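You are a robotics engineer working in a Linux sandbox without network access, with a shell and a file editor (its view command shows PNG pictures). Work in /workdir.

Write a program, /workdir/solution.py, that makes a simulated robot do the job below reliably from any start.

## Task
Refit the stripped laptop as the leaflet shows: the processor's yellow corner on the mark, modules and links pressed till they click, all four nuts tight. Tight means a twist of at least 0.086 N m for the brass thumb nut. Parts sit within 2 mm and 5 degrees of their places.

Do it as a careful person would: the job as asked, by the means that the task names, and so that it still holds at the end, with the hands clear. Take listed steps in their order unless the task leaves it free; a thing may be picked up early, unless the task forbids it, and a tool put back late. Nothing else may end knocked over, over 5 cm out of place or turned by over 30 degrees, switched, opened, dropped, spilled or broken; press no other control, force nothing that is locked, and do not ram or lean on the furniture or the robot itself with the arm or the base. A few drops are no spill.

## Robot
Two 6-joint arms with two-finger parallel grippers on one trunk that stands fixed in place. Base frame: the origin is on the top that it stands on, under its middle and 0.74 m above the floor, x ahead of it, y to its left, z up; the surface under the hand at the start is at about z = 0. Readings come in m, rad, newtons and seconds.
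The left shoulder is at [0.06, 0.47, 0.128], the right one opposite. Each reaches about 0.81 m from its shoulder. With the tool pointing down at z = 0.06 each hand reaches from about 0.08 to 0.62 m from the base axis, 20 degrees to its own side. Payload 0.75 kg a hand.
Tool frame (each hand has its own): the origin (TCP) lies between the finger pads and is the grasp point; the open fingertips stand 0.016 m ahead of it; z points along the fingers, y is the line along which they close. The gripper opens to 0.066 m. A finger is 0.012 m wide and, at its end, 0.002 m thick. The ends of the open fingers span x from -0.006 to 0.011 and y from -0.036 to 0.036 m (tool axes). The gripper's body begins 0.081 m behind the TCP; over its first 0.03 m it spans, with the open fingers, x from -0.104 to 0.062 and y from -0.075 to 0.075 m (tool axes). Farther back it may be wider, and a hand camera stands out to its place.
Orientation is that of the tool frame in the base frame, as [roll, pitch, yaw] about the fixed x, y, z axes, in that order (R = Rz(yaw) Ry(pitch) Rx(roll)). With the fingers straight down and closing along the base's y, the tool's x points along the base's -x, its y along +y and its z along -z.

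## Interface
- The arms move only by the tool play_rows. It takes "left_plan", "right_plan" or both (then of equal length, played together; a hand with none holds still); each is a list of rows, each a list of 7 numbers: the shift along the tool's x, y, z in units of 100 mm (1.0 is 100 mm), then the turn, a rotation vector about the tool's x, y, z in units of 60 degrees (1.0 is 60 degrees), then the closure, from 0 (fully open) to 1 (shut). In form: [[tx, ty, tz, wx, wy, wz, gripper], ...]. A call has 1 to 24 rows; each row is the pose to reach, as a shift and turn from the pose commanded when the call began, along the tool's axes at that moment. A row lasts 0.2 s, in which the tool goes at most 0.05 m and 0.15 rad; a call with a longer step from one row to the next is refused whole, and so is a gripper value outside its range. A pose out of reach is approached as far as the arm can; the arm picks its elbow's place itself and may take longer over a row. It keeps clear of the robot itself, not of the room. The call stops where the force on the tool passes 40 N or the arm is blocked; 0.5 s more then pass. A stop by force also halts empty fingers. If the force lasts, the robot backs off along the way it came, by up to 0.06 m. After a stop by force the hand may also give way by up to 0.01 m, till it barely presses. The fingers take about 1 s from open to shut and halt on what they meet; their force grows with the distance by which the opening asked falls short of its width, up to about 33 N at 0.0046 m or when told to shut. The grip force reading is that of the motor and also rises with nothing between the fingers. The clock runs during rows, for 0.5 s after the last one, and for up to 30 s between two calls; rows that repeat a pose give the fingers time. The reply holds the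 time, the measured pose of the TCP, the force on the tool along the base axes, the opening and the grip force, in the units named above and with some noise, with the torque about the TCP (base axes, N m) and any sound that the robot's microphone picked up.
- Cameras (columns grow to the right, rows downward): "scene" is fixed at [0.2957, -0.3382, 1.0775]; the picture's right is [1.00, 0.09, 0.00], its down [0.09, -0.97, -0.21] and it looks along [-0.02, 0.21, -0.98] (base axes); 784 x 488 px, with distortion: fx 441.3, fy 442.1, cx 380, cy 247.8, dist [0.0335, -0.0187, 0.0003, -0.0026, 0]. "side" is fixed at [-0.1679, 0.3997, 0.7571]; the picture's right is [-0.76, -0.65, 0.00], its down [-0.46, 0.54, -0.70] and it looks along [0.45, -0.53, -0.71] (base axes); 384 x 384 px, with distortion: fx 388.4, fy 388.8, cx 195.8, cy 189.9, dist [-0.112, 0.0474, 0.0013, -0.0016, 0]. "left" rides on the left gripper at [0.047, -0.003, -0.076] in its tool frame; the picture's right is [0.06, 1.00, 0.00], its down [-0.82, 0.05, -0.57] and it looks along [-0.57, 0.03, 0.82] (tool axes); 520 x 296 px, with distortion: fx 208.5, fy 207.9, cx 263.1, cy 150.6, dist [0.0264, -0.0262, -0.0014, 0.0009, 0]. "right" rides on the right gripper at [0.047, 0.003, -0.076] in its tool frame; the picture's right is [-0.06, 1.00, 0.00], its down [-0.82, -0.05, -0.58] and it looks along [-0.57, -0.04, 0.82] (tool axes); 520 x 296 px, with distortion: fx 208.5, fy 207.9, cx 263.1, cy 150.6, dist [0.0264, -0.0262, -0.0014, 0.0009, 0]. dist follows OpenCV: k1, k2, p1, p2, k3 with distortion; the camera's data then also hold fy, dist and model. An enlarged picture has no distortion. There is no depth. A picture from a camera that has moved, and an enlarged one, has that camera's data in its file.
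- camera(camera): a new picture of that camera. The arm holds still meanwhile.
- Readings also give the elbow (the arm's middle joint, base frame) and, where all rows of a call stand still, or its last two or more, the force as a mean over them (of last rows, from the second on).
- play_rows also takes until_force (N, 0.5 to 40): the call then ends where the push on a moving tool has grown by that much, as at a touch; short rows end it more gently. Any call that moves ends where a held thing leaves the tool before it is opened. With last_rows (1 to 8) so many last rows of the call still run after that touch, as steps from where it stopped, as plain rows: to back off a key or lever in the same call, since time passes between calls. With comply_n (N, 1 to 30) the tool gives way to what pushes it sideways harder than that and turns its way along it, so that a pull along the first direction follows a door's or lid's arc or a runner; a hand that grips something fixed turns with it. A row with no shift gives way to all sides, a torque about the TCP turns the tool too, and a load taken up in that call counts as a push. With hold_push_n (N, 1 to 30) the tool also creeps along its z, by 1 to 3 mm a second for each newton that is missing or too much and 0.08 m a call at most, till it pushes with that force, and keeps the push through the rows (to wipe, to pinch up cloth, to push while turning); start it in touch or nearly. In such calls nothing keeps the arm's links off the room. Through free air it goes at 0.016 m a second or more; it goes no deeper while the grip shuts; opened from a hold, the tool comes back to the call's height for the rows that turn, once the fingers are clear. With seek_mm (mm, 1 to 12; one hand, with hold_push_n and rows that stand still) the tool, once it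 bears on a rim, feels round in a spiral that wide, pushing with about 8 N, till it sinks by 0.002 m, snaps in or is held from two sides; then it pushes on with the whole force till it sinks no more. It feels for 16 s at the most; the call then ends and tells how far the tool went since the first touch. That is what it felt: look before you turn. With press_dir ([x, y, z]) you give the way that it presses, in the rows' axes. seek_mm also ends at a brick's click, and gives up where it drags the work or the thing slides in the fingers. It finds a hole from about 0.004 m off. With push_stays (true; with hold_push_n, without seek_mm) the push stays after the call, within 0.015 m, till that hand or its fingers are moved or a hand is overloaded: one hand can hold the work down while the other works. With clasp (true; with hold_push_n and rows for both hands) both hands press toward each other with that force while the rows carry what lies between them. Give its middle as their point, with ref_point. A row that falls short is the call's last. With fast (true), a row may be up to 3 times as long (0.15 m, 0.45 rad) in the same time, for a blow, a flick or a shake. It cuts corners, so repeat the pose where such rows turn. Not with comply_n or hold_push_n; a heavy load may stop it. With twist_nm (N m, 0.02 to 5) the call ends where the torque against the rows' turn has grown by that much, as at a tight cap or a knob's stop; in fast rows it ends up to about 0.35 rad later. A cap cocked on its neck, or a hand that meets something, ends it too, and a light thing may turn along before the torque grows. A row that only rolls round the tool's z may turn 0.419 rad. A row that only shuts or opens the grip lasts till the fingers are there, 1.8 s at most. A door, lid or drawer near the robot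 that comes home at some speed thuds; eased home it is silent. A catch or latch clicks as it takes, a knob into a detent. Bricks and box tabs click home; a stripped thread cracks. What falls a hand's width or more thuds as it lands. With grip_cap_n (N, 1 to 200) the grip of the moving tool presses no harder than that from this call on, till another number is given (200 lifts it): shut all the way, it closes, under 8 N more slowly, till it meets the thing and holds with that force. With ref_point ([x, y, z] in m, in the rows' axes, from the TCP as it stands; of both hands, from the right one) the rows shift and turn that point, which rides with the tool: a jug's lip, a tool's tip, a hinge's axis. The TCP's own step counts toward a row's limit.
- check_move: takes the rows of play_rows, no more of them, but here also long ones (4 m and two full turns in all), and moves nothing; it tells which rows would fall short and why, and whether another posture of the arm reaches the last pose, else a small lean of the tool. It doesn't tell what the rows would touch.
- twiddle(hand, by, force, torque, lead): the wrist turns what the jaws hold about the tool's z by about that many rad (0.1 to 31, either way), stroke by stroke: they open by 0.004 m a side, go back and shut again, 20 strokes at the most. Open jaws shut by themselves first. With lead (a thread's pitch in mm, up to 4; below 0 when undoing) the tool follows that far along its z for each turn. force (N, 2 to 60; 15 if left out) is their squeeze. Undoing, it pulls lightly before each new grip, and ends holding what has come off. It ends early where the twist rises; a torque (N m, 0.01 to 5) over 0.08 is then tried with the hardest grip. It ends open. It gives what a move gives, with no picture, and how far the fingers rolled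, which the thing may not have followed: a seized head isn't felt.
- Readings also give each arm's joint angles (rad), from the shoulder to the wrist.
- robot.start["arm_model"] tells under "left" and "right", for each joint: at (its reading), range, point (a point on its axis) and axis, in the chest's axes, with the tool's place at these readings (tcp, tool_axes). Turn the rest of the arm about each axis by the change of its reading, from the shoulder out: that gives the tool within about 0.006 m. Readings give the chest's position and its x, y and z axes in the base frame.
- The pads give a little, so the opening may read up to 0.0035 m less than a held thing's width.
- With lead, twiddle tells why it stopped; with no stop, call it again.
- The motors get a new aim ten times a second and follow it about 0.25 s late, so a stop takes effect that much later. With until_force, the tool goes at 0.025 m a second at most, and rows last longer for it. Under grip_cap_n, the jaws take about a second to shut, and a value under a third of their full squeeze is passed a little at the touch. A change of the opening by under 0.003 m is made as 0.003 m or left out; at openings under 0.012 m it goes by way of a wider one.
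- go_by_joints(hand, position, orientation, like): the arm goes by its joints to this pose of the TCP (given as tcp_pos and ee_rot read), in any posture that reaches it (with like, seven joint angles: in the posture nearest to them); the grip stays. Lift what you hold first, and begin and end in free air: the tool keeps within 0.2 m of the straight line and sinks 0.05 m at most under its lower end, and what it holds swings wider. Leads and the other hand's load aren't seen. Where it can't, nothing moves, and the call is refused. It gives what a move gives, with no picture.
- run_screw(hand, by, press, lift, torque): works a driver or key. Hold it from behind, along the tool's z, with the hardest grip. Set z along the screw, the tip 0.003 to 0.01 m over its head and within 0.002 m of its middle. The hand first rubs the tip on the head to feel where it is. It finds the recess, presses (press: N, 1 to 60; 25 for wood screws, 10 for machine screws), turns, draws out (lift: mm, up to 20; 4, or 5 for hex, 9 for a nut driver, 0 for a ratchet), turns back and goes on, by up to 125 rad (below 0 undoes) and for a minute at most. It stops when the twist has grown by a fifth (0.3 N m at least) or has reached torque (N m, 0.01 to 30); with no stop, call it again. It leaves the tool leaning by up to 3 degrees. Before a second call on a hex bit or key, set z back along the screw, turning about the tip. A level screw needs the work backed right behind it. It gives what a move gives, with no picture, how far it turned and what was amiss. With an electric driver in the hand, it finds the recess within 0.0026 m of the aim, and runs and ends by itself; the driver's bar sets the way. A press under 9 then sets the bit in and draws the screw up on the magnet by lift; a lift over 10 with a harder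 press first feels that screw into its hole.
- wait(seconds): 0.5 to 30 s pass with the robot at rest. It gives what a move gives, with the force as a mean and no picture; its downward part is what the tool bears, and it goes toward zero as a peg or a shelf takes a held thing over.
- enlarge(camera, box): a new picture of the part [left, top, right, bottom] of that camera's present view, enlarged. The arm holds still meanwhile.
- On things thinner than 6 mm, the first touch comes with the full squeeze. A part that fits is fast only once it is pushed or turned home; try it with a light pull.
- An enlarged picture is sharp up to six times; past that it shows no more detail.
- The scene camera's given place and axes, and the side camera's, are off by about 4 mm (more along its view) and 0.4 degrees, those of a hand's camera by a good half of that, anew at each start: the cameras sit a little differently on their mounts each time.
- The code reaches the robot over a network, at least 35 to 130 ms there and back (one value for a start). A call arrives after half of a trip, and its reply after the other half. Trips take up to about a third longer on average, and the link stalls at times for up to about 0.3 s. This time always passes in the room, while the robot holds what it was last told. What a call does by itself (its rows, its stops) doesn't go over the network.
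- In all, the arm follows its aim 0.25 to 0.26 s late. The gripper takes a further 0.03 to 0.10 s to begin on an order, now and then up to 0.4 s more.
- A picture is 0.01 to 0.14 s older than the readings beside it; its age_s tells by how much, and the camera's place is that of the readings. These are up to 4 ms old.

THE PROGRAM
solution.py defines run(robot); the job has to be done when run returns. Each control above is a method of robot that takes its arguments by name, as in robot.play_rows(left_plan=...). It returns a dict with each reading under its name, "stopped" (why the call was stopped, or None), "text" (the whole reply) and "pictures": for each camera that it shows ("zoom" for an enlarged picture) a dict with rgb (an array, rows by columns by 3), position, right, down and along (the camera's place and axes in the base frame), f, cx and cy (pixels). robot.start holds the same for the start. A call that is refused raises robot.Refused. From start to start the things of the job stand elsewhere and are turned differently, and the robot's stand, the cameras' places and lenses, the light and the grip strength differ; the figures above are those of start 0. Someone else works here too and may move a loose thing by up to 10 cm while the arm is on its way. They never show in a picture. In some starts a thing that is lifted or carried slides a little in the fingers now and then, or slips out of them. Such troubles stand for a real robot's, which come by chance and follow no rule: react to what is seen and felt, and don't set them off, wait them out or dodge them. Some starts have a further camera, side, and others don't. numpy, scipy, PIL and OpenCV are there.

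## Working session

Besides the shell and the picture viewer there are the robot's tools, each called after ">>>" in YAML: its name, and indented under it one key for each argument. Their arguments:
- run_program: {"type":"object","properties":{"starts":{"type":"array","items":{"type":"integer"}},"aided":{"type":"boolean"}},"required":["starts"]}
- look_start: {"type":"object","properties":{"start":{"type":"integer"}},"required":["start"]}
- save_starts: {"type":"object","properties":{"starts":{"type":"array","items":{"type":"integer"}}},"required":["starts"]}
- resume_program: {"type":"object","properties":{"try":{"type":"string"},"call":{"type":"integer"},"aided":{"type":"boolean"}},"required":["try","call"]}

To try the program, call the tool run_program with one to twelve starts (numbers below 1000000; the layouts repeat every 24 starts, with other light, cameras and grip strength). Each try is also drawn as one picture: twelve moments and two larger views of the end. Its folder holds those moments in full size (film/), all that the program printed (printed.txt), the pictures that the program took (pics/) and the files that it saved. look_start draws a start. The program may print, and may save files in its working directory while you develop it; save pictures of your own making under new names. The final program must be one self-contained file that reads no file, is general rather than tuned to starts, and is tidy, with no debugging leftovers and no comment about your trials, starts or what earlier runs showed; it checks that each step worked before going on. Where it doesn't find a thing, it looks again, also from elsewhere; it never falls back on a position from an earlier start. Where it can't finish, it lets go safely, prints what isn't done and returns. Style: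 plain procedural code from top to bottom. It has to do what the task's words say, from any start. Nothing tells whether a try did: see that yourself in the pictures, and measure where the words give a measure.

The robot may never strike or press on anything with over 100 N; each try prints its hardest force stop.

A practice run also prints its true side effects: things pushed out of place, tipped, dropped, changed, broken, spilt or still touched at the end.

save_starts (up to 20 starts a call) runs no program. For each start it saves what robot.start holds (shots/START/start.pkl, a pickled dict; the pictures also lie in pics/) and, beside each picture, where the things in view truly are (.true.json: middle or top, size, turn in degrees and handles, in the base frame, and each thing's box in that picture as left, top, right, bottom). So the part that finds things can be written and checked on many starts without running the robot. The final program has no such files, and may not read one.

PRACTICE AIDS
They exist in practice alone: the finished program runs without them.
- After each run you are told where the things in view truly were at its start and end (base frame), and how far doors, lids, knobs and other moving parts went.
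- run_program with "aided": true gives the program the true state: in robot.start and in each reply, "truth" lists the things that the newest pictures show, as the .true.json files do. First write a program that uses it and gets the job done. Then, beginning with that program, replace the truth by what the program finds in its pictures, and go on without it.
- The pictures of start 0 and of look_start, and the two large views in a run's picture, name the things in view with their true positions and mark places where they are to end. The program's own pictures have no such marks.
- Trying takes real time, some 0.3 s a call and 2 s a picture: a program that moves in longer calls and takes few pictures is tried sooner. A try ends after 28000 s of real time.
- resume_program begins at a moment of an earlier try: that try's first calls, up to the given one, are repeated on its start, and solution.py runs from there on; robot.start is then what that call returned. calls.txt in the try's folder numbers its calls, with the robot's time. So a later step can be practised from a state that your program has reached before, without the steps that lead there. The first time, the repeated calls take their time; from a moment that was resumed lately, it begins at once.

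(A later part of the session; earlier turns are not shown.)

```bash
cd /workdir; cat src/e_planning.py src/f_finding.py
```

```text
# ------------------------------------------------------------------ choosing how to hold things and where to go

LEANS = np.radians([0, 10, -10, 20, -20, 28, -28, 35, -35])
SAFE_HEIGHT = 0.052


def relief(cell, without=None):
    """The height in mm of all that is known to lie about, on a millimetre grid round the laptop."""
    standing = [(cell["mat"], cell["laptop"]), (cell["bench"], cell["laptop"])] + cell["rests"]
    standing += [(thing["kind"]["model"], thing["pose"]) for thing in cell["loose"] if thing is not without]
    tops = []
    for model, place in standing:
        points = carry(inverse(cell["laptop"]) @ place, model["walls"][:, 0]) / MM
        tops += [points[first:last] for first, last in model["runs"]]
    heights = np.zeros((1500, 1500), np.uint8)
    for top in sorted(tops, key=lambda top: top[:, 2].max()):
        fill(heights, top[None, :, :2] + 750, round(top[:, 2].max()))
    return cv2.dilate(heights, np.ones((3, 3), np.uint8))


def clearance(cell, heights, points):
    """How far the points are above what lies under them."""
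    points = carry(inverse(cell["laptop"]), points)
    column, row = np.clip(points[:, :2] / MM + 750.5, 0, 1499).astype(int).T
    return points[:, 2] - heights[row, column] * MM


def both_fingers(tool, opening):
    right = FINGERTIP + [0, opening / 2, 0]
    return carry(tool, np.r_[right, right * [1, -1, 1]])


def room_behind(cell, points):
    """How far the points are from the leaflet, which leans back behind the mat, and from the wall beyond it."""
    u, v, z = carry(inverse(cell["laptop"]), points).T
    leaflet = np.maximum(0.87 * (0.218 + 0.57 * z - v), np.maximum(np.abs(u) - 0.255, z - 0.28))
    return np.minimum(leaflet, 0.41 - v).min()


def strain(cell, arm, tool):
    """How awkward a pose is for the arm: 0 at ease, and infinite where it cannot or must not go."""
    q, body = readings_for(arm, tool), carry(tool, GRIPPER_BODY)
    margins = np.array([(q[2] - 0.62) / 0.45, (3.0 - q[2]) / 0.2, (1.17 - q[1]) / 0.08,
                        (76 * DEG + arm["side"] * q[0]) / (7 * DEG), (2.3 - abs(q[3])) / 0.8,
                        (q[4] - 0.35) / 0.4, (2.15 - q[4]) / 0.12, (2.9 - abs(q[5])) / 0.5,
                        (norm(tool[:2, 3] - arm["shoulder"][:2]) - 0.115) / 0.09,
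                        (np.linalg.norm(body[:, :2], axis=1).min() - 0.04) / 0.04,
                        (room_behind(cell, body) - 0.008) / 0.02])
    return np.inf if margins.min() < 0 else float((np.maximum(1 - margins, 0) ** 2).sum())


def hold_for(kind, grip, flip, lean):
    """The tool's pose in the part's frame. A leaning finger has its lowest corner near the point of the grip."""
    u, v, tip, _, along_u, _ = grip
    slant = np.clip(lean / (20 * DEG), -1, 1)
    middle = 0.0 if kind["round"] and lean == 0 else 2.4 - 4.1 * slant
    tip += (5.1 - 4.1 * abs(slant)) * abs(np.sin(lean))
    facing = pose(np.array([u, v, tip]) * MM, [0, 0, flip + along_u * np.pi / 2])
    return facing @ DOWN @ about(1, lean) @ pose(np.array([-middle, 0, -16]) * MM)


def roomiest(cell, heights, tool, width, spares):
    """The widest of the openings that lets the fingertips in as low as any, and how far they are from touching."""
    openings = [min(width + spare * MM, WIDEST) for spare in spares]
    rooms = [min(clearance(cell, heights, both_fingers(tool, (each + width) / 2)).min(),
                 clearance(cell, heights, both_fingers(tool, each)).min(), 0.002) for each in openings]
    best = int(np.argmax(np.array(rooms) > max(rooms) - 0.3 * MM))
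    return openings[best], rooms[best]


def cost_at(cell, arm, heights, place, hold, width):
    """What speaks against having the part at place in this hold, with the opening that suits there."""
    tool = place @ hold
    cost = strain(cell, arm, tool) + strain(cell, arm, raised(tool, 0.03))
    if cost == np.inf or clearance(cell, heights, carry(tool, GRIPPER_BODY[:-1])).min() < 0.008:
        return np.inf, WIDEST, 0.0
    opening, room = roomiest(cell, heights, tool, width, (16, 11, 7))
    return cost + 40 * max(0.0, width + 0.011 - opening), opening, room


def ways_to_take(cell, thing, place, heights):
    """Every hold in which a hand can take the thing from this place, the easiest first."""
    kind, ways = thing["kind"], []
    flips = np.arange(0, 360, 15 if kind["round"] else 180) * DEG
    for arm in cell["arms"]:
        for rank, grip in enumerate(kind["grips"]):
            for lean in LEANS[5:] if kind["toppled"] else LEANS:
                for flip in flips:
                    hold, width = hold_for(kind, grip, flip, lean), grip[5] * MM
                    cost, opening, room = cost_at(cell, arm, heights, place, hold, width)
                    if cost < np.inf:
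                        lift = np.clip(1.2 * MM - room, 0, (grip[3] - grip[2]) * MM)
                        cost += 0.3 * rank + 2 * lean ** 2 - 0.3 * lean + 150 * lift + 1000 * max(0.0, -room - lift)
                        ways.append({"arm": arm, "hold": raised(hold, lift), "width": width, "opening": opening,
                                     "lean": lean, "cost": cost + 0.15 * np.abs(readings_for(arm, place @ hold) - arm["q"]).max()})
    return sorted(ways, key=lambda way: way["cost"])


def best_goal(cell, way, goals, heights):
    """Of the (pose, cost) goals, the one that is best reached in this hold: its whole cost and its pose."""
    best = np.inf, None
    for goal, extra in goals:
        if extra < best[0]:
            cost, _, room = cost_at(cell, way["arm"], heights, goal, way["hold"], way["width"])
            cost += extra + 1500 * max(0.0, -room - 1.5 * MM)
            best = (cost, goal) if cost < best[0] else best
    return best


def best_way(cell, thing, place, goals, heights, upright=False, checked=False):
    """The easiest way to bring the thing from place to one of the goals in one hold, or None."""
    best = {"cost": np.inf}
    ways = [way for way in ways_to_take(cell, thing, place, heights) if not upright or way["lean"] == 0]
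    for way in ways[:40]:
        if way["cost"] < best["cost"]:
            cost, goal = best_goal(cell, way, goals, heights)
            if way["cost"] + cost < best["cost"] and (not checked or can_reach(cell, way["arm"], place @ way["hold"])):
                best = dict(way, cost=way["cost"] + cost, goal=goal)
    return best if best["cost"] < np.inf else None


def can_reach(cell, arm, tool):
    """Ask the robot whether the arm gets to this pose without meeting its own body."""
    way = [tool_at(arm, arm["q"])]
    for stage in (raised(tool, 0.06), tool):
        q = way_between(arm, joints_at(arm, way[-1]), readings_for(arm, stage))
        way += [tool_at(arm, q[k]) for k in np.linspace(0, len(q) - 1, 6).astype(int)[1:]]
    rows = [row_between(tool_at(arm, arm["q"] + arm["lead"]), each, arm["closure"]) for each in way[1:]]
    answer = cell["robot"].check_move(**{arm["hand"] + "_plan": rows})
    return not any(f"{len(rows)}" in str(why).split("(")[0] for key, why in answer.items() if "fall short" in key)


def spun(kind, place):
    """The poses that are as good as place: for a round thing, any turn of it."""
    return [place @ about(2, turn) for turn in np.arange(0, 360, 20 if kind["round"] else 360) * DEG]


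def landings(cell, thing, heights):
    """Places in the battery's bay, or on the battery once that is in, where the thing can be set down for a new hold."""
    kind, places = thing["kind"], []
    for u in (0, -35, 35, -65, 65):
        for turn in np.arange(0, 1 if kind["round"] else 360, 45) * DEG:
            place = cell["laptop"] @ pose([u * MM, -70 * MM, 0], [0, 0, turn])
            under = -clearance(cell, heights, carry(place, kind["model"]["points"] * [1.3, 1.15, 0]))
            if np.ptp(under) < 0.5 * MM:
                places.append(raised(place, under.max()))
    return places


def plan(cell, thing, seat):
    """How to take the thing: straight to its seat where one hold serves for both, else to a landing on the way."""
    kind, heights = thing["kind"], relief(cell, thing)
    if kind["toppled"]:
        tipped = [each @ pose([0, 0, 8.5 * MM], [0, np.pi / 3, 0]) @ pose([0, 0, -7.5 * MM], [0, 0, flip])
                  for each in landings(cell, thing, heights) for flip in (0, np.pi)]
        way = best_way(cell, thing, thing["pose"], [(each, 0.0) for each in tipped], heights, False, True)
        return way and dict(way, final=False)
    seats = [(each, 0.0) for each in spun(kind, seat)]
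    direct = best_way(cell, thing, thing["pose"], seats, heights, kind["round"], True)
    if direct and direct["cost"] < 3.5:
        return dict(direct, final=True)
    stages = []
    for place in landings(cell, thing, heights):
        onward = best_way(cell, thing, place, seats, heights, kind["round"])
        if onward:
            stages += [(each, onward["cost"] + 2.5) for each in spun(kind, place)]
    relay = best_way(cell, thing, thing["pose"], sorted(stages, key=by_score), heights, False, True)
    if direct and (not relay or direct["cost"] < relay["cost"]):
        return dict(direct, final=True)
    return relay and dict(relay, final=False)


def outline_of(arm, tool):
    """Points of the gripper and of what it holds."""
    held = [corners(arm["held"]["kind"]["model"], tool @ inverse(arm["hold"]))] if arm["held"] else []
    return np.vstack([carry(tool, GRIPPER_BODY), both_fingers(tool, arm["opening"])] + held)


def travel(cell, arm, tool):
    """Go to a pose over everything on the table, low, and clear of the leaflet. The other arm makes room."""
    for other in cell["arms"]:
        if other is not arm and other["busy"]:
            park(cell, other)
    arm["busy"] = True
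    here = true_tool(arm)
    if norm(gap(here, tool)[:3]) < 0.045 and norm((tool - here)[:2, 3]) < 0.022 and norm(gap(here, tool)[3:]) < 0.3:
        return move(cell, arm, tool, pace=0.015)
    routes = []
    for radius in (1.0, 0.44, 0.36):
        stops = [raised(end, max(0.0, SAFE_HEIGHT - outline_of(arm, end)[:, 2].min())) for end in (here, tool)]
        for k, end in enumerate(stops[:]):
            out = np.r_[end[:2, 3] - arm["shoulder"][:2], 0]
            stops.insert(k + 1, pose(-out * max(0.0, 1 - radius / norm(out))) @ end)
        joints = [readings_for(arm, stop) for stop in stops]
        passed = [outline_of(arm, true_tool(arm, q)) for a, b in zip(joints, joints[1:]) for q in way_between(arm, a, b)[::3]]
        extra = max(0.0, SAFE_HEIGHT - np.vstack(passed)[:, 2].min())
        routes.append(([raised(stop, extra) for stop in stops], min(room_behind(cell, np.vstack(passed)), 0.015)))
        if routes[-1][1] >= 0.015:
            break
    stops = max(routes, key=by_score)[0]
    return move(cell, arm, *stops) or move(cell, arm, tool, pace=0.015)


def park(cell, arm, ahead=0.17, outward=0.06):
    """Put the arm aside, out of the scene camera's and the other arm's way, with its command set to its readings."""
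    place = pose(arm["shoulder"] + [ahead, arm["side"] * outward, 0.12], [0, 0, np.arctan2(arm["side"] * outward, ahead)])
    here = true_tool(arm)
    move(cell, arm, raised(here, max(0.0, 0.1 - here[2, 3])), place @ DOWN)
    here = tool_at(arm, arm["q"])
    take_readings(arm, cell["robot"].go_by_joints(hand=arm["hand"], position=here[:3, 3].tolist(),
                                                 orientation=Rotation.from_matrix(here[:3, :3]).as_euler("xyz").tolist()))
    arm["lead"], arm["busy"] = np.zeros(6), False


# ------------------------------------------------------------------ finding the laptop and the parts

def find_laptop(cell):
    """Find the laptop with the scene camera, and set that camera's pose right by it. Returns the overview."""
    view, model = enlarged(cell, "scene", cell["scene"]), cell["bench"]
    doubt, rest = [0.02, 0.02, 0.008, 0.003, 0.003, 0.05], pose([0.3, 0, 0], [0, 0, -np.pi / 2])
    guesses = likely_places(view, model, rest, (0.15, 0.3), np.arange(-20, 21, 4) * DEG, 4, 110)
    cell["laptop"] = max((match([view], model, guess, doubt, 0.012) for guess, _ in guesses), key=by_score)[0]
    whole = overview(cell)
    place, score = match([whole], model, cell["laptop"], doubt, 0.004)
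    if score < 0.25:
        return None
    cell["laptop"] = pose([*place[:2, 3], 0], [0, 0, heading(place)])
    cell["scene"]["pose"] = whole["pose"] = cell["laptop"] @ inverse(place) @ whole["pose"]
    return whole


def calibrate(cell, arm):
    """Learn the arm's errors from its fingertips and from some views of the laptop."""
    spot, views = cell["laptop"] @ [-0.11 * arm["side"], 0, 0.1, 1], []
    outward = np.arctan2(*(spot[:2] - arm["shoulder"][:2])[::-1]) + np.pi
    for turn, lean, back in [(0, 0, 0), (-1.4, 0, 0.03), (1.4, 0, 0.03), (0, 0.45, -0.06)]:
        tool = pose(spot[:3] + [0, back * arm["side"], 0], [0, 0, outward + turn]) @ DOWN @ about(1, lean)
        if strain(cell, arm, tool) < np.inf and not travel(cell, arm, tool):
            views.append(look(cell, arm))
            learn(arm, views[-1], cell["bench"], cell["laptop"])
    arm["doubt"] = np.diag(ARM_DOUBT ** 2)
    tips = look(cell, arm, both_fingers(true_tool(arm), arm["opening"] + 0.02))
    learn(arm, dict(tips, blind=[]), fingertips(arm["opening"]))
    return sum(learn(arm, view, cell["bench"], cell["laptop"]) for view in views) > 1


def overlap(one, other):
    """Whether two sightings are of the same thing: the middle of one lies on the other."""
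    for a, b in ((one, other), (other, one)):
        model = a["kind"]["model"]
        spot = (inverse(a["pose"]) @ b["pose"])[:2, 3]
        if (spot > 0.9 * model["low"][:2]).all() and (spot < 0.9 * model["high"][:2]).all():
            return True
    return False


def missing(cell, name):
    return len(cell["kinds"][name]["seats"]) > sum(thing["kind"]["name"] == name for thing in cell["loose"] + cell["fitted"])


def survey(cell, view, around, reach):
    """Add to the known loose things those that are still missing and that the view shows within reach of a point."""
    candidates = []
    for kind in cell["kinds"].values():
        if missing(cell, kind["name"]):
            for place, score in sightings(view, kind, around, reach, len(kind["seats"]) + 2):
                candidates.append(({"kind": kind, "pose": place}, score))
    for thing, score in sorted(candidates, key=by_score)[::-1]:
        name = thing["kind"]["name"]
        known = cell["loose"] + [other for other in cell["fitted"] + cell["mirages"] if other["kind"]["name"] == name]
        if score > 0.25 and missing(cell, name) and not any(overlap(thing, other) for other in known):
            cell["loose"].append(thing)


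def survey_table(cell, view):
    survey(cell, view, carry(cell["laptop"], [0, 0.015, 0.009]), (0.32, 0.53))


def nearest(cell, name, seat):
    things = [thing for thing in cell["loose"] if thing["kind"]["name"] == name]
    return min(things, key=lambda thing: norm(gap(thing["pose"], seat)[:3]), default=None)


def search(cell, name, seat):
    """A loose thing of this name: one that is known, else one that the scene camera or a hand's camera finds."""
    for ahead, outward in ((0.17, 0.06), (0.02, 0.2)):
        if nearest(cell, name, seat) is None:
            for arm in cell["arms"]:
                park(cell, arm, ahead, outward)
            survey_table(cell, overview(cell))
    for arm in cell["arms"]:
        for swing, radius in [(swing, radius) for radius in (0.3, 0.48) for swing in (-1.2, -0.75, -0.3, 0.15)]:
            turn = pose(arm["shoulder"] * [1, 1, 0], [0, 0, swing * arm["side"]])
            tool = turn @ pose([radius, 0, 0.16], [0, 0, np.pi]) @ DOWN
            if nearest(cell, name, seat) is None and strain(cell, arm, tool) < np.inf:
                travel(cell, arm, tool)
                set_opening(cell, arm, WIDEST)
                survey(cell, look(cell, arm), carry(turn, [radius, 0, 0.009]), 0.22)
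    if nearest(cell, name, seat) is None:
        cell["mirages"] = []
    return nearest(cell, name, seat)


def forget(cell, thing):
    cell["loose"] = [other for other in cell["loose"] if other is not thing]
```

```bash
cd /workdir; cat src/g_job.py dev/dbg.py
```

```text
# ------------------------------------------------------------------ taking and putting

def close_look(cell, arm, thing, margin):
    return look(cell, arm, corners(thing["kind"]["model"], thing["pose"], margin))


def spot(cell, thing, way):
    """Go over the thing and see just how it lies. Returns whether it is there."""
    arm = way["arm"]
    travel(cell, arm, raised(thing["pose"] @ way["hold"] @ pose([0, 0, -0.03]), 0.025))
    set_opening(cell, arm, WIDEST)
    view = close_look(cell, arm, thing, 0.025)
    found = [(kind, *recognise([view], kind, thing["pose"], 0.012))
             for kind in cell["kinds"].values() if kind["name"] == thing["kind"]["name"]]
    kind, place, score = max(found, key=lambda each: each[2])
    if score > LIKELY:
        thing.update(kind=kind, pose=place)
    return score > LIKELY


def take(cell, thing, way):
    """Grip the thing and lift it. Returns whether the hand holds it."""
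    arm = way["arm"]
    travel(cell, arm, raised(thing["pose"] @ way["hold"], 0.022))
    view = close_look(cell, arm, thing, 0.008)
    place, score = match([view], thing["kind"]["model"], thing["pose"], [0.002] * 3 + [0.01, 0.01, 0.03], 0.004)
    if score < 0.25:
        return False
    thing["pose"] = place
    set_opening(cell, arm, way["opening"])
    if steer(cell, arm, place @ way["hold"], 5, 1.5 * MM, 0.9 * MM):
        set_opening(cell, arm, 0)
        if -4 * MM < arm["opening"] - way["width"] < 2 * MM:
            arm["held"], arm["hold"], arm["width"] = thing, inverse(place) @ true_tool(arm), way["width"]
            arm["hold"] = arm["hold"] @ pose([0, inverse(arm["hold"])[1, 3] - inverse(way["hold"])[1, 3], 0])
            forget(cell, thing)
        else:
            set_opening(cell, arm, way["opening"])
    move(cell, arm, raised(true_tool(arm), 0.03), pace=0.008)
    return holding(arm)


def holding(arm):
    """Whether the fingers still have their thing between them."""
    if arm["held"] and arm["opening"] < 0.5 * arm["width"]:
        arm["held"] = None
    return arm["held"] is not None


def check_hold(cell, arm):
    """See where the hand is over the laptop, and how the thing sits in the fingers."""
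    thing = arm["held"]
    model = thing["kind"]["model"]
    view = look(cell, arm)
    learn(arm, view, cell["bench"], cell["laptop"], [(model, true_tool(arm, view["q"]) @ inverse(arm["hold"]))])
    thing["pose"] = true_tool(arm) @ inverse(arm["hold"])
    view = close_look(cell, arm, thing, 0.008)
    tool = true_tool(arm, view["q"])
    guess = tool @ inverse(arm["hold"])
    place, score = match([view], model, guess, [1 * MM, 1 * MM, 0.4 * MM, 0.02, 0.02, 0.02], 0.003)
    if score < 0.5:
        slid = match([view], model, guess, [0.005] * 3 + [0.15] * 3, 0.01)
        place, score = slid if slid[1] > score + 0.1 else (place, score)
    if score > 0.25:
        arm["hold"] = inverse(place) @ tool


def put(cell, arm, goal, entry, slack):
    """Set the held thing down at goal, past pins or guides that begin at the height entry.

    Returns whether it came down to within slack; the hand still grips it."""
    for _ in range(5):
        travel(cell, arm, raised(goal @ arm["hold"], entry + 0.014))
        if not holding(arm):
            return False
        check_hold(cell, arm)
        tool = goal @ arm["hold"]
        steer(cell, arm, raised(tool, entry + 3.5 * MM), 4, 0.9 * MM, 2 * MM)
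        if lower(cell, arm, tool) < slack:
            return holding(arm)
    return False


def let_go(cell, arm):
    """Open the fingers where they are, as far as there is room, and rise. Returns the thing."""
    thing, arm["held"] = arm["held"], None
    thing["pose"] = true_tool(arm) @ inverse(arm["hold"])
    relax(cell, arm)
    set_opening(cell, arm, roomiest(cell, relief(cell), true_tool(arm), arm["width"], (12, 8, 5))[0])
    move(cell, arm, raised(true_tool(arm), 0.03), pace=0.008)
    return thing


def inspect(cell, arm, thing, seat):
    """Measure where a thing that was just let go lies. Returns whether that is on its seat."""
    model = thing["kind"]["model"]
    set_opening(cell, arm, WIDEST)
    learn(arm, look(cell, arm), cell["bench"], cell["laptop"], [(model, thing["pose"])])
    view = close_look(cell, arm, thing, 0.01)
    found = [match([view], model, guess, [0.003] * 3 + [0.04] * 3, 0.004) for guess in (seat, thing["pose"])]
    thing["pose"], score = max(found, key=by_score)
    off = gap(seat, thing["pose"])
    return score > LIKELY and norm(off[:2]) < 1.7 * MM and off[2] < 2.6 * MM and norm(off[3:]) < 3.5 * DEG


# ------------------------------------------------------------------ pressing and screwing

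def press(cell, arm, thing):
    """Press on a module or link with the shut fingertips till it clicks. Returns the arm that did it."""
    top = (0, 0, thing["kind"]["model"]["high"][2] / MM, 0, False, 0)
    ways = [(each, levelled(thing["pose"]) @ hold_for(thing["kind"], top, flip, lean), 3 * lean ** 2 + 0.4 * (each is not arm))
            for each in cell["arms"] for flip in np.arange(4) * np.pi / 2 for lean in LEANS]
    arm, tool, _ = min(ways, key=lambda way: way[2] + strain(cell, *way[:2]) + 0.1 * norm(gap(true_tool(way[0]), way[1])))
    set_opening(cell, arm, 0)
    travel(cell, arm, raised(tool, 0.016))
    learn(arm, look(cell, arm), cell["bench"], cell["laptop"], [(thing["kind"]["model"], thing["pose"])])
    steer(cell, arm, raised(tool, 3.5 * MM), 4, 1.5 * MM, 2 * MM)
    lower(cell, arm, tool)
    for _ in range(9):
        if "snap" in cell["heard"] or arm["force"][2] > 32 or push(cell, arm, 4):
            break
    relax(cell, arm)
    move(cell, arm, raised(tool, 0.025), pace=0.008)
    return arm


def roll(cell, arm, end, pace=0.4, **options):
    """Turn the wrist alone till its joint reads end."""
    start = arm["q"] + arm["lead"]
    count = int(abs(end - start[5]) / pace) + 1
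    return play(cell, arm, [np.r_[start[:5], angle] for angle in np.linspace(start[5], end, count + 1)[1:]], **options)


def over_stud(arm, seat, height):
    """The tool's pose with its fingertips at this height on a stud's axis, and its wrist at the beginning of a stroke."""
    tool = pose([*seat[:2, 3], height + TIP[2, 3]]) @ DOWN
    return tool @ about(2, -STROKE - readings_for(arm, tool)[5])


def thread_on(cell, arm, seat):
    """Set the held nut on its stud and give it a first turn. Returns whether it then withstands a light pull."""
    for _ in range(4):
        goal = pose(seat[:3, 3], (over_stud(arm, seat, 0) @ inverse(arm["hold"]))[:3, :3])
        if not put(cell, arm, levelled(goal), 0, 2.5 * MM):
            return False
        roll(cell, arm, STROKE)
        relax(cell, arm)
        before, command = true_tool(arm), arm["q"] + arm["lead"]
        move(cell, arm, raised(before, 4 * MM), pace=0.002)
        if miss(arm, before)[2] < 2.2 * MM:
            return not play(cell, arm, [command] * 2) and holding(arm)
    return False


def tighten(cell, arm, seat):
    """Turn the nut down, stroke by stroke, till it withstands the twist that is asked for."""
    for stroke in range(14):
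        height = max((true_tool(arm) @ TIP)[2, 3] - 0.6 * MM, LOWEST_GRIP)
        relax(cell, arm)
        set_opening(cell, arm, arm["width"] + 7 * MM)
        roll(cell, arm, -STROKE)
        steer(cell, arm, over_stud(arm, seat, height), 1, 0.8 * MM, 1 * MM)
        set_opening(cell, arm, 0)
        if not holding(arm):
            return False
        roll(cell, arm, STROKE, twist_nm=0.1)
        if arm["q"][5] < STROKE - 0.1:
            return True
    return False


# ------------------------------------------------------------------ the job

STROKE, LOWEST_GRIP = 2.75, 35 * MM
ORDER = [("blue speaker", 0), ("red speaker", 0), ("fan", 0), ("fan", 1), ("port board", 0), ("processor", 0),
         ("heat sink", 0), ("nut", 0), ("nut", 1), ("radio card", 0), ("drive", 0), ("drive", 1), ("memory module", 0),
         ("memory module", 1), ("battery", 0), ("nut", 2), ("nut", 3), ("red link", 0), ("yellow link", 0)]


def fetch(cell, name, seat):
    """Find a part of this name and take it. Returns the way in which it is held, or None."""
    thing = search(cell, name, seat)
    way = thing and plan(cell, thing, seat)
    if way and not spot(cell, thing, way):
        forget(cell, thing)
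        cell["mirages"].append(thing)
        return None
    way = way and plan(cell, thing, seat)
    return way if way and take(cell, thing, way) else None


def make_fast(cell, arm, seat):
    """Seat the held part, and press it home or tighten it. Returns whether that is done."""
    thing, kind = arm["held"], arm["held"]["kind"]
    cell["heard"] = []
    if kind["round"]:
        done = thread_on(cell, arm, seat) and tighten(cell, arm, seat)
        seat = pose([*seat[:2, 3], NUT_FOOT * MM], levelled(true_tool(arm) @ inverse(arm["hold"]))[:3, :3])
    else:
        put(cell, arm, seat, kind["entry"], (3.2 if kind["clicks"] else 2.2) * MM)
        done = True
    if not holding(arm):
        return False
    done = inspect(cell, arm, let_go(cell, arm), seat) and done
    for _ in range(3):
        if done and kind["clicks"] and "snap" not in cell["heard"]:
            arm = press(cell, arm, thing)
            done = inspect(cell, arm, thing, seat)
    done = done and ("snap" in cell["heard"] or not kind["clicks"])
    if done:
        add_to_bench(cell, thing, seat)
    else:
        cell["loose"].append(thing)
    return done


def add_to_bench(cell, thing, seat):
    u, v, height = gap(cell["laptop"], seat)[:3] / MM
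    cell["prisms"] += [(outline + [u, v], foot + height, top + height, colour) for outline, foot, top, colour in thing["kind"]["prisms"]]
    cell["bench"] = shape(cell["prisms"], 1.5)
    cell["fitted"].append(thing)


def fit_part(cell, name, number):
    """Bring a part of this name to its seat, by way of a new hold where one won't do. Returns whether that worked."""
    seat = cell["laptop"] @ pose(np.array(cell["kinds"][name]["seats"][number]) * MM)
    for _ in range(8):
        way = fetch(cell, name, seat)
        if way and way["final"]:
            if make_fast(cell, way["arm"], seat):
                return True
        elif way:
            put(cell, way["arm"], way["goal"], 0, 0.006)
            if holding(way["arm"]):
                thing = let_go(cell, way["arm"])
                cell["loose"].append({"kind": cell["kinds"][name], "pose": levelled(thing["pose"])})
    return False


def run(robot):
    cell = {"robot": robot, "arms": [new_arm(robot.start, hand) for hand in HANDS], "kinds": all_kinds(),
            "scene": as_view(robot.start["pictures"]["scene"]), "mat": shape(mat_prisms(), 50), "prisms": laptop_prisms(),
            "bench": shape(laptop_prisms(), 1.5), "loose": [], "fitted": [], "mirages": [], "rests": [], "heard": []}
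    for arm in cell["arms"]:
        park(cell, arm)
    survey_table(cell, find_laptop(cell))
    for arm in cell["arms"]:
        calibrate(cell, arm)
    for name, number in ORDER:
        if not fit_part(cell, name, number):
            print("Not done:", name)
    for arm in cell["arms"]:
        park(cell, arm)


# ================= development wrapper (never in the final file)
import time, pickle, os, traceback
from PIL import Image
np.set_printoptions(precision=1, suppress=True, linewidth=200)
_LOG = open("log.txt", "w"); _S = {"keys": set(), "n": 0, "t": 0.0, "truth": None, "depth": 0, "pic": 0, "cell": None}
_NAME = {'blue marked speaker':'blue speaker','red marked speaker':'red speaker','blower fan':'fan','purple port board':'port board','copper heat sink':'heat sink','solid state drive':'drive','flat battery':'battery','brass thumb nut':'nut'}
def log(*a):
    print(f"{_S['n']:4d} {_S['t']:6.0f}", " " * _S["depth"], *a, file=_LOG, flush=True)
def _p(T):
    L = inverse(_S["cell"]["laptop"]) @ T if _S["cell"] and "laptop" in _S["cell"] else T
    return f"[{L[0,3]/MM:.1f} {L[1,3]/MM:.1f} {L[2,3]/MM:.1f} h{heading(L)/DEG:.1f} t{tilt_of(L)/DEG:.1f}]"
def _g(g):
    return f"{g[:3]/MM}{g[3:]/DEG}"
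class _Proxy:
    def __init__(s, r): s.r = r; s.start = r.start; s.Refused = r.Refused; _S["keys"] |= set(r.start)
    def __getattr__(s, name):
        def call(**k):
            _S["n"] += 1
            rep = getattr(s.r, name)(**k)
            _S["t"] = rep.get("time", _S["t"]); _S["truth"] = rep.get("truth", _S["truth"]); _S["rep"] = rep
            odd = {key: v for key, v in rep.items() if key not in _S["keys"] and "mean" not in key and "joints allow" not in key and key not in ("truth", "stops so far", "every row is in reach")}
            if name == "twiddle": log("twiddle", k, rep["text"][:1500].replace("\n", " | "))
            elif rep.get("stopped") or (odd and name != "enlarge"): log("REPLY", name, rep.get("stopped"), str(odd)[:400])
            return rep
        return call
def _overlay(view, model, T, covers=()):
    im = view["rgb"].clip(0, 255).astype("u1").copy()
    m = edge_matches(view, model, T, covers, 3)
    if m is not None:
        off, w, _ = edge_terms(m, T, 0.8)
        for p, ww, w0 in zip(m["spot"], w, m["weight"]):
            cv2.circle(im, tuple(int(x) for x in p * 16), 10, (0, 255, 0) if ww > 0.4 * w0 else (255, 0, 255), -1, cv2.LINE_AA, 4)
    return im
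def _save(tag, view, model=None, T=None, covers=(), **extra):
    _S["pic"] += 1; f = f"d{_S['pic']:03d}_{tag}"
    if SAVE:
        Image.fromarray(_overlay(view, model, T, covers) if model else view["rgb"].clip(0, 255).astype("u1")).save(f + ".jpg", quality=90)
    if SAVE > 1:
        pickle.dump(dict(view={k: (v.clip(0, 255).astype("u1") if k == "rgb" else v) for k, v in view.items()}, T=T, **extra), open(f + ".pkl", "wb"))
    return f
def _wrap(name, after=None, before=None):
    if name not in globals(): return
    inner = globals()[name]
    def outer(*a, **k):
        pre = before(*a, **k) if before else None
        t0 = time.process_time(); _S["depth"] += 1; _S.setdefault("stack", []).append(name)
        try: r = inner(*a, **k)
        finally: _S["depth"] -= 1; _S["stack"].pop()
        if after:
            try: after(r, pre, time.process_time() - t0, *a, **k)
            except Exception: log("dbg error", traceback.format_exc()[-300:])
        return r
    globals()[name] = outer
def _kind(model):
    return next((n for n, k in _S["cell"]["kinds"].items() if k["model"] is model), "other").replace(" ", "")
def _truth(name, T):
    best = None
    for t in (_S["truth"] or {}).get("things", []) if isinstance(_S["truth"], dict) else (_S["truth"] or []):
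        if _NAME.get(t["name"], t["name"]) == name:
            d = np.array(t["centre"]) - T[:3, 3]
            if best is None or norm(d) < norm(best[0]): best = d, t
    return "" if best is None else f"truth {np.array(best[1]['centre'])/MM} z{best[1].get('foot_top_z')} yaw {best[1].get('yaw')} tilt {best[1].get('tilt')}"
def _a_match(r, pre, dt, views, model, guess, doubt, search, covers=(), prior=None):
    if not {"recognise", "sightings", "find_laptop"} & set(_S["stack"]):
        log("match", _kind(model), _p(r[0]), f"s{r[1]:.2f}", "d", _g(gap(guess, r[0])), _save(_kind(model), views[-1], model, r[0], covers, guess=guess))
def _a_rec(r, pre, dt, views, kind, guess, search, covers=()):
    if "sightings" not in _S["stack"]:
        log("recognise", _kind(kind["model"]), _p(r[0]), f"s{r[1]:.2f}", "d", _g(gap(guess, r[0])), _save("r" + _kind(kind["model"]), views[-1], kind["model"], r[0], covers, guess=guess))
def _b_learn(arm, view, *a, **k): return true_tool(arm, view["q"]) @ TIP
def _a_learn(r, pre, dt, arm, view, model, place=None, covers=()):
    T = true_tool(arm, view["q"]) if place is None else place
    share = fit([view], model, T, [1e-6] * 6, 0, covers)[1]
    log("learn", arm["hand"], r, f"share {share:.2f}", "tip moved", _g(gap(pre, true_tool(arm, view["q"]) @ TIP)), _save("learn", view, model, T, covers))
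def _a_plan(r, pre, dt, cell, thing, seat):
    log("plan", thing["kind"]["name"], _p(thing["pose"]), r and f"{r['arm']['hand']} lean {r['lean']/DEG:.0f} cost {r['cost']:.1f} final {r['final']} open {r['opening']/MM:.0f} hold {r['hold'][:3,3]/MM} goal {_p(r['goal'])}", f"{dt:.0f}s")
def _tip(arm, target):
    return f"off {(true_tool(arm) @ TIP - target @ TIP)[:3, 3] / MM} rot {gap(target, true_tool(arm))[3:] / DEG} F {arm['force']}"
def _a_survey(r, pre, dt, cell, view, *a):
    log("survey", f"{dt:.0f}s", _save("survey", view))
    for t in cell["loose"][pre:]: log("   ", _kind(t["kind"]["model"]), _p(t["pose"]))
def _b_fit(cell, name, number):
    log("=====", name, number); _S["cell"] = cell
    _dump(cell)
def _dump(cell):
    pickle.dump({k: v for k, v in cell.items() if k != "robot"}, open(f"cell{_S['n']}.pkl", "wb"))
def _load(robot, path):
    cell = pickle.load(open("/workdir/runs/" + path, "rb")); cell["robot"] = robot; _S["cell"] = cell
    _S["n"] = int(path.split("cell")[1][:-4]); fresh = all_kinds()
    for name, kind in cell["kinds"].items(): kind.update(fresh[name])
    return cell
def _a_fit(r, pre, dt, cell, name, number):
    t = cell["fitted"][-1] if r else None
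    log("RESULT", name, number, r, t and _p(t["pose"]), t and _truth(name, t["pose"]))
def _b_park(cell, *a, **k): _S["cell"] = cell
_wrap("park", lambda r, p, dt, cell, arm, *a, **k: log("park", arm["hand"]), _b_park)
_wrap("match", _a_match); _wrap("recognise", _a_rec); _wrap("sightings"); _wrap("learn", _a_learn, _b_learn); _wrap("plan", _a_plan)
_wrap("find_laptop", lambda r, p, dt, cell: log("laptop", cell["laptop"][:3, 3] / MM, heading(cell["laptop"]) / DEG, f"{dt:.0f}s"))
_wrap("survey", _a_survey, lambda cell, *a: len(cell["loose"])); _wrap("fit_part", _a_fit, _b_fit)
_wrap("calibrate", lambda r, p, dt, cell, arm: log("calibrated", r, arm["errors"] * 1000))
def _b_target(cell, arm, target, *a, **k): _S["target"] = target; return _S["n"]
_wrap("steer", lambda r, p, dt, cell, arm, target, *a, **k: log("steer", r, _S["n"] - p, _tip(arm, target)), _b_target)
_wrap("lower", lambda r, p, dt, cell, arm, target, *a, **k: log("lower", _S["n"] - p, _tip(arm, target)), _b_target)
_FINE = open("fine.txt", "w"); _PLAYS = []
def _a_play(r, pre, dt, cell, arm, aims, **k):
    _PLAYS.append((_S["n"], _S["t"], arm["hand"], list(_S["stack"]), pre[0], pre[1], np.array(aims), arm["q"], arm["force"], r))
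    if {"steer", "lower", "push"} & set(_S["stack"]):
        print(_S["n"], _S["stack"][-1], arm["hand"][0], len(aims), _tip(arm, _S["target"]), "dcmd", (aims[-1] - pre[0] - pre[1]) * 1000, "dq", (arm["q"] - pre[0]) * 1000, "lead", arm["lead"] * 1000, file=_FINE, flush=True)
_wrap("play", _a_play, lambda cell, arm, *a, **k: (arm["q"], arm["lead"]))
_wrap("push", lambda r, p, dt, cell, arm, force, *a, **k: log("push", force, r, _tip(arm, _S["target"]), cell["heard"]))
_wrap("travel", lambda r, p, dt, cell, arm, tool: log("travel", r, _tip(arm, tool)))
_wrap("set_opening", lambda r, p, dt, cell, arm, o, *a, **k: log("opening", f"{o/MM:.1f} -> {arm['opening']/MM:.1f} grip {_S['rep'].get(arm['hand'] + '_finger_force')}"))
for _n in ("spot", "take", "put", "inspect", "tighten", "thread_on"):
    _wrap(_n, lambda r, p, dt, *a, _n=_n, **k: log(_n, "->", r))
_wrap("roll", lambda r, p, dt, cell, arm, end, *a, **k: log("roll", end, r and r[:60], f"q6 {arm['q'][5]:.3f} twist {arm['twist']} tip", (inverse(cell["laptop"]) @ true_tool(arm) @ TIP)[:3, 3] / MM, "lead", arm["lead"] * 1000, "F", arm["force"], f"{arm['opening']/MM:.1f}"))
_wrap("move", lambda r, p, dt, cell, arm, *t, **k: _S["stack"][-1:] == ["thread_on"] and log("pull", _tip(arm, t[-1])))
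_run = run
def run(robot):
    try: _run(_Proxy(robot))
    except BaseException:
        log(traceback.format_exc()); raise
    finally: pickle.dump(_PLAYS, open("plays.pkl", "wb"))
    log("END")
START = int(os.getcwd().split("start")[-1].split("/")[0]) if "start" in os.getcwd() else -1
SAVE = 2
```

```bash
cd /workdir; grep -v -E "opening|travel|learn|match" runs/022_start3/log.txt | cut -c1-230 | head -90
```

```text
   2      3  park left
   4      6  park right
  14      6  laptop [297.9 -47.9   0. ] -89.96428078314801 1s
  14      6  survey 22s d001_survey
  14      6      fan [-233.2 89.3 4.7 h-0.0 t0.1]
  14      6      battery [-300.1 164.3 6.8 h-0.0 t0.2]
  14      6      fan [338.3 -90.5 6.6 h-111.6 t0.1]
  14      6      radiocard [-330.4 -35.7 13.9 h-0.3 t0.1]
  14      6      portboard [314.3 1.1 15.1 h-0.0 t0.1]
  14      6      nut [28.6 -258.5 9.6 h91.7 t0.0]
  14      6      memorymodule [-329.9 88.2 14.5 h-0.0 t0.3]
  14      6      yellowlink [252.2 82.6 -0.4 h-92.9 t0.1]
  14      6      processor [315.4 77.2 13.0 h-0.1 t0.1]
  14      6      bluespeaker [-259.3 -121.0 7.4 h59.2 t14.2]
  14      6      nut [99.4 -223.3 9.1 h91.3 t0.0]
  14      6      drive [240.2 170.1 11.5 h0.1 t0.1]
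  14      6      drive [355.6 169.1 13.7 h0.0 t0.1]
  14      6      nut [-214.1 -186.1 7.6 h90.5 t0.0]
  14      6      heatsink [-0.0 147.2 7.4 h-0.0 t0.1]
  14      6      memorymodule [-331.0 26.9 12.8 h-0.1 t0.2]
  14      6      nut [-303.0 -228.0 8.1 h90.9 t0.0]
  14      6      redspeaker [219.8 -149.0 6.6 h8.0 t6.1]
  14      6      redlink [228.3 195.7 6.2 h-114.5 t0.0]
  22     44  calibrated True [-13.3  10.1 -11.7  31.4  16.7  22.7  -2.9   2.2  -1.4  -3.    5.8  -5.   -3.1  -4.1   0.5   0.5  -0.2  -4. ]
  25     52    park left
  33     67  calibrated True [ 7.  -1.9  5.6 20.2 -2.   3.5  3.2  1.4 -4.3  3.9  4.3  5.1 -3.  -9.4  0.7 -0.   0.1 -0.6]
  33     67  ===== blue speaker 0
  34     67   plan blue speaker [-259.3 -121.0 7.4 h59.2 t14.2] left lean -10 cost 0.6 final True open 50 hold [-0.  -1.6 21.1] goal [-138.0 -76.0 17.0 h0.0 t0.0] 0s
  36     72     park right
  40     80    recognise bluespeaker [-255.3 -123.0 8.6 h-131.5 t0.0] s-0.14 d [ 0.7 -4.3  1.6][ 18.4  10.2 168.1] d012_rbluespeaker
  40     80   spot -> False
  42     86   park left
  44     88   park right
  53     88   survey 2s d013_survey
  53     88       bluespeaker [-302.7 -167.8 1.8 h19.4 t0.1]
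  54     88   plan blue speaker [-302.7 -167.8 1.8 h19.4 t0.1] left lean 10 cost 0.2 final True open 50 hold [ 0.   3.1 20.2] goal [-138.0 -76.0 17.0 h0.0 t0.0] 0s
  58     97    recognise bluespeaker [-303.6 -164.5 1.9 h19.6 t0.4] s0.78 d [0.2 3.4 0.2][-0.3  0.1  0.2] d014_rbluespeaker
  58     97   spot -> True
  59     97   plan blue speaker [-303.6 -164.5 1.9 h19.6 t0.4] left lean 0 cost 0.0 final True open 50 hold [ 0.   2.4 20. ] goal [-138.0 -76.0 17.0 h0.0 t0.0] 0s
  67    105    steer True 5 off [-0.7  0.8 -1.3] rot [-0.1 -0.2 -0.1] F [0.6 0.4 1.2]
  69    109   take -> True
  78    116    steer True 5 off [-0.8 -0.3 -1.1] rot [-0.1  0.2  0. ] F [-1.1  2.1  0.5]
  84    121    lower 6 off [ 0.5 -0.4  1. ] rot [-0.1  0.3  0.1] F [-0.3  2.4  9.9]
  84    121   put -> True
  90    127   inspect -> True
  90    127  RESULT blue speaker 0 True [-138.4 -75.8 17.5 h0.4 t1.5] truth [233.  93.  23.] z[0.017, 0.029] yaw -90.0 tilt 0
  90    127  ===== red speaker 0
  91    127   plan red speaker [219.8 -149.0 6.6 h8.0 t6.1] right lean 10 cost 0.2 final True open 50 hold [ 0.   3.1 20.2] goal [138.0 -76.0 17.0 h0.0 t0.0] 0s
  93    132     park left
  97    137    recognise redspeaker [220.4 -147.1 4.3 h8.1 t6.4] s0.66 d [ 0.8  1.5 -2.5][0.3 0.  0. ] d021_rredspeaker
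  97    137   spot -> True
  98    137   plan red speaker [220.4 -147.1 4.3 h8.1 t6.4] right lean 10 cost 0.0 final True open 50 hold [ 0.   3.1 20.2] goal [138.0 -76.0 17.0 h0.0 t0.0] 0s
 106    146    steer True 5 off [-0.6 -0.2 -0.1] rot [0.  0.1 0. ] F [ 0.  -0.1  1.9]
 108    149   take -> True
 116    155    steer True 4 off [ 0.4  0.4 -0.1] rot [-0.1 -0.2  0.1] F [0.4 0.5 1.3]
 118    157    lower 2 off [0.5 0.6 9. ] rot [-0.3 -0.1 -0.3] F [-0.3 -0.5  8. ]
 130    166    steer True 9 off [-0.7 -1.3 -1.3] rot [0.4 0.2 0. ] F [-0.2 -1.2  0. ]
 132    167    lower 2 off [-0.2  0.8  9.1] rot [-0.1  0.1 -0.6] F [ 1.1 -0.3  9.3]
 142    175    steer True 7 off [ 0.3  0.2 -0.5] rot [-0. -0. -0.] F [-1.  -0.1  1.1]
 144    177    lower 2 off [0.2 0.4 9.7] rot [-0.   0.1 -0.4] F [ 0.2 -0.6  9. ]
 156    186    steer True 9 off [0.  0.8 0. ] rot [-0.1 -0.3  0.1] F [-0.3 -0.4  1.8]
 158    188    lower 2 off [0.  1.1 9.9] rot [-0.2  0.1 -0.4] F [ 0.1 -1.1  9.2]
 170    197    steer True 9 off [ 0.5  0.4 -0.3] rot [-0.1  0.  -0.2] F [0.1 0.9 1.7]
 172    199    lower 2 off [ 0.  -0.5  9.5] rot [-0.1  0.2 -0.6] F [-0.3 -1.1  8.4]
 172    199   put -> False
 178    206   inspect -> False
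 179    206   plan red speaker [139.0 -76.5 25.1 h-0.6 t7.3] right lean 10 cost 0.0 final True open 50 hold [ 0.   3.1 20.2] goal [138.0 -76.0 17.0 h0.0 t0.0] 0s
 182    209    recognise redspeaker [138.5 -75.9 24.7 h0.4 t11.7] s0.66 d [-0.5  0.6 -0.5][2.  3.9 0.9] d036_rredspeaker
 182    209   spot -> True
 183    209   plan red speaker [138.5 -75.9 24.7 h0.4 t11.7] right lean 10 cost 0.0 final True open 50 hold [ 0.   3.1 20.2] goal [138.0 -76.0 17.0 h0.0 t0.0] 0s
 191    218    steer True 5 off [ 0.3  0.2 -0.7] rot [-0.1 -0.  -0.1] F [0.  1.1 4.7]
 193    221   take -> True
 205    230    steer True 9 off [ 0.   0.6 -1.2] rot [-0.  -0.1 -0.2] F [-0.3  1.5  1.7]
 206    231    lower 1 off [-0.2  0.9 10.2] rot [-0.2 -0.1 -0.3] F [0.4 0.4 7.4]
 215    238    steer True 6 off [0.2 0.1 2. ] rot [-0.3 -0.1 -0.2] F [-0.4 -1.2  0. ]
 218    240    lower 3 off [ 0.9  1.3 10.1] rot [-0.6 -0.3 -0.6] F [ 0.  -0.9  8.8]
 229    249    steer True 8 off [-0.4 -0.1 -0.7] rot [-0.1  0.1 -0.1] F [1.3 1.  0.9]
 230    249    lower 1 off [ 0.   0.5 10.4] rot [-0.3 -0.1 -0.2] F [0.6 0.  5.2]
 242    258    steer True 9 off [ 0.5  0.4 -0.6] rot [-0.1 -0.1 -0.2] F [0.1 0.9 1.3]
 247    263    lower 5 off [-2.3  0.5  2.6] rot [ 0.   0.4 -0.1] F [-0.7  0.3  5.5]
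 259    272    steer True 9 off [-0.9  1.1 -0.2] rot [-0.3 -0.1 -0.2] F [-0.4 -0.7  0.7]
 261    273    lower 2 off [-0.8  0.8 10.1] rot [-0.1  0.2 -0.2] F [-1.2 -1.2  9.5]
 261    273   put -> False
 267    280   inspect -> False
 268    280   plan red speaker [136.8 -77.2 25.9 h0.2 t10.3] right lean 10 cost 0.1 final True open 50 hold [ 0.   3.1 20.2] goal [138.0 -76.0 17.0 h0.0 t0.0] 0s
 271    284    recognise redspeaker [136.8 -76.8 25.4 h0.3 t12.5] s0.67 d [ 0.1  0.4 -0.5][1.6 1.8 0.2] d051_rredspeaker
 271    284   spot -> True
 272    284   plan red speaker [136.8 -76.8 25.4 h0.3 t12.5] right lean 10 cost 0.0 final True open 50 hold [ 0.   3.1 20.2] goal [138.0 -76.0 17.0 h0.0 t0.0] 0s
 280    292    steer True 5 off [-0.3  0.  -0.1] rot [ 0.1 -0.   0.2] F [0.8 0.4 1.7]
 282    296   take -> True
```

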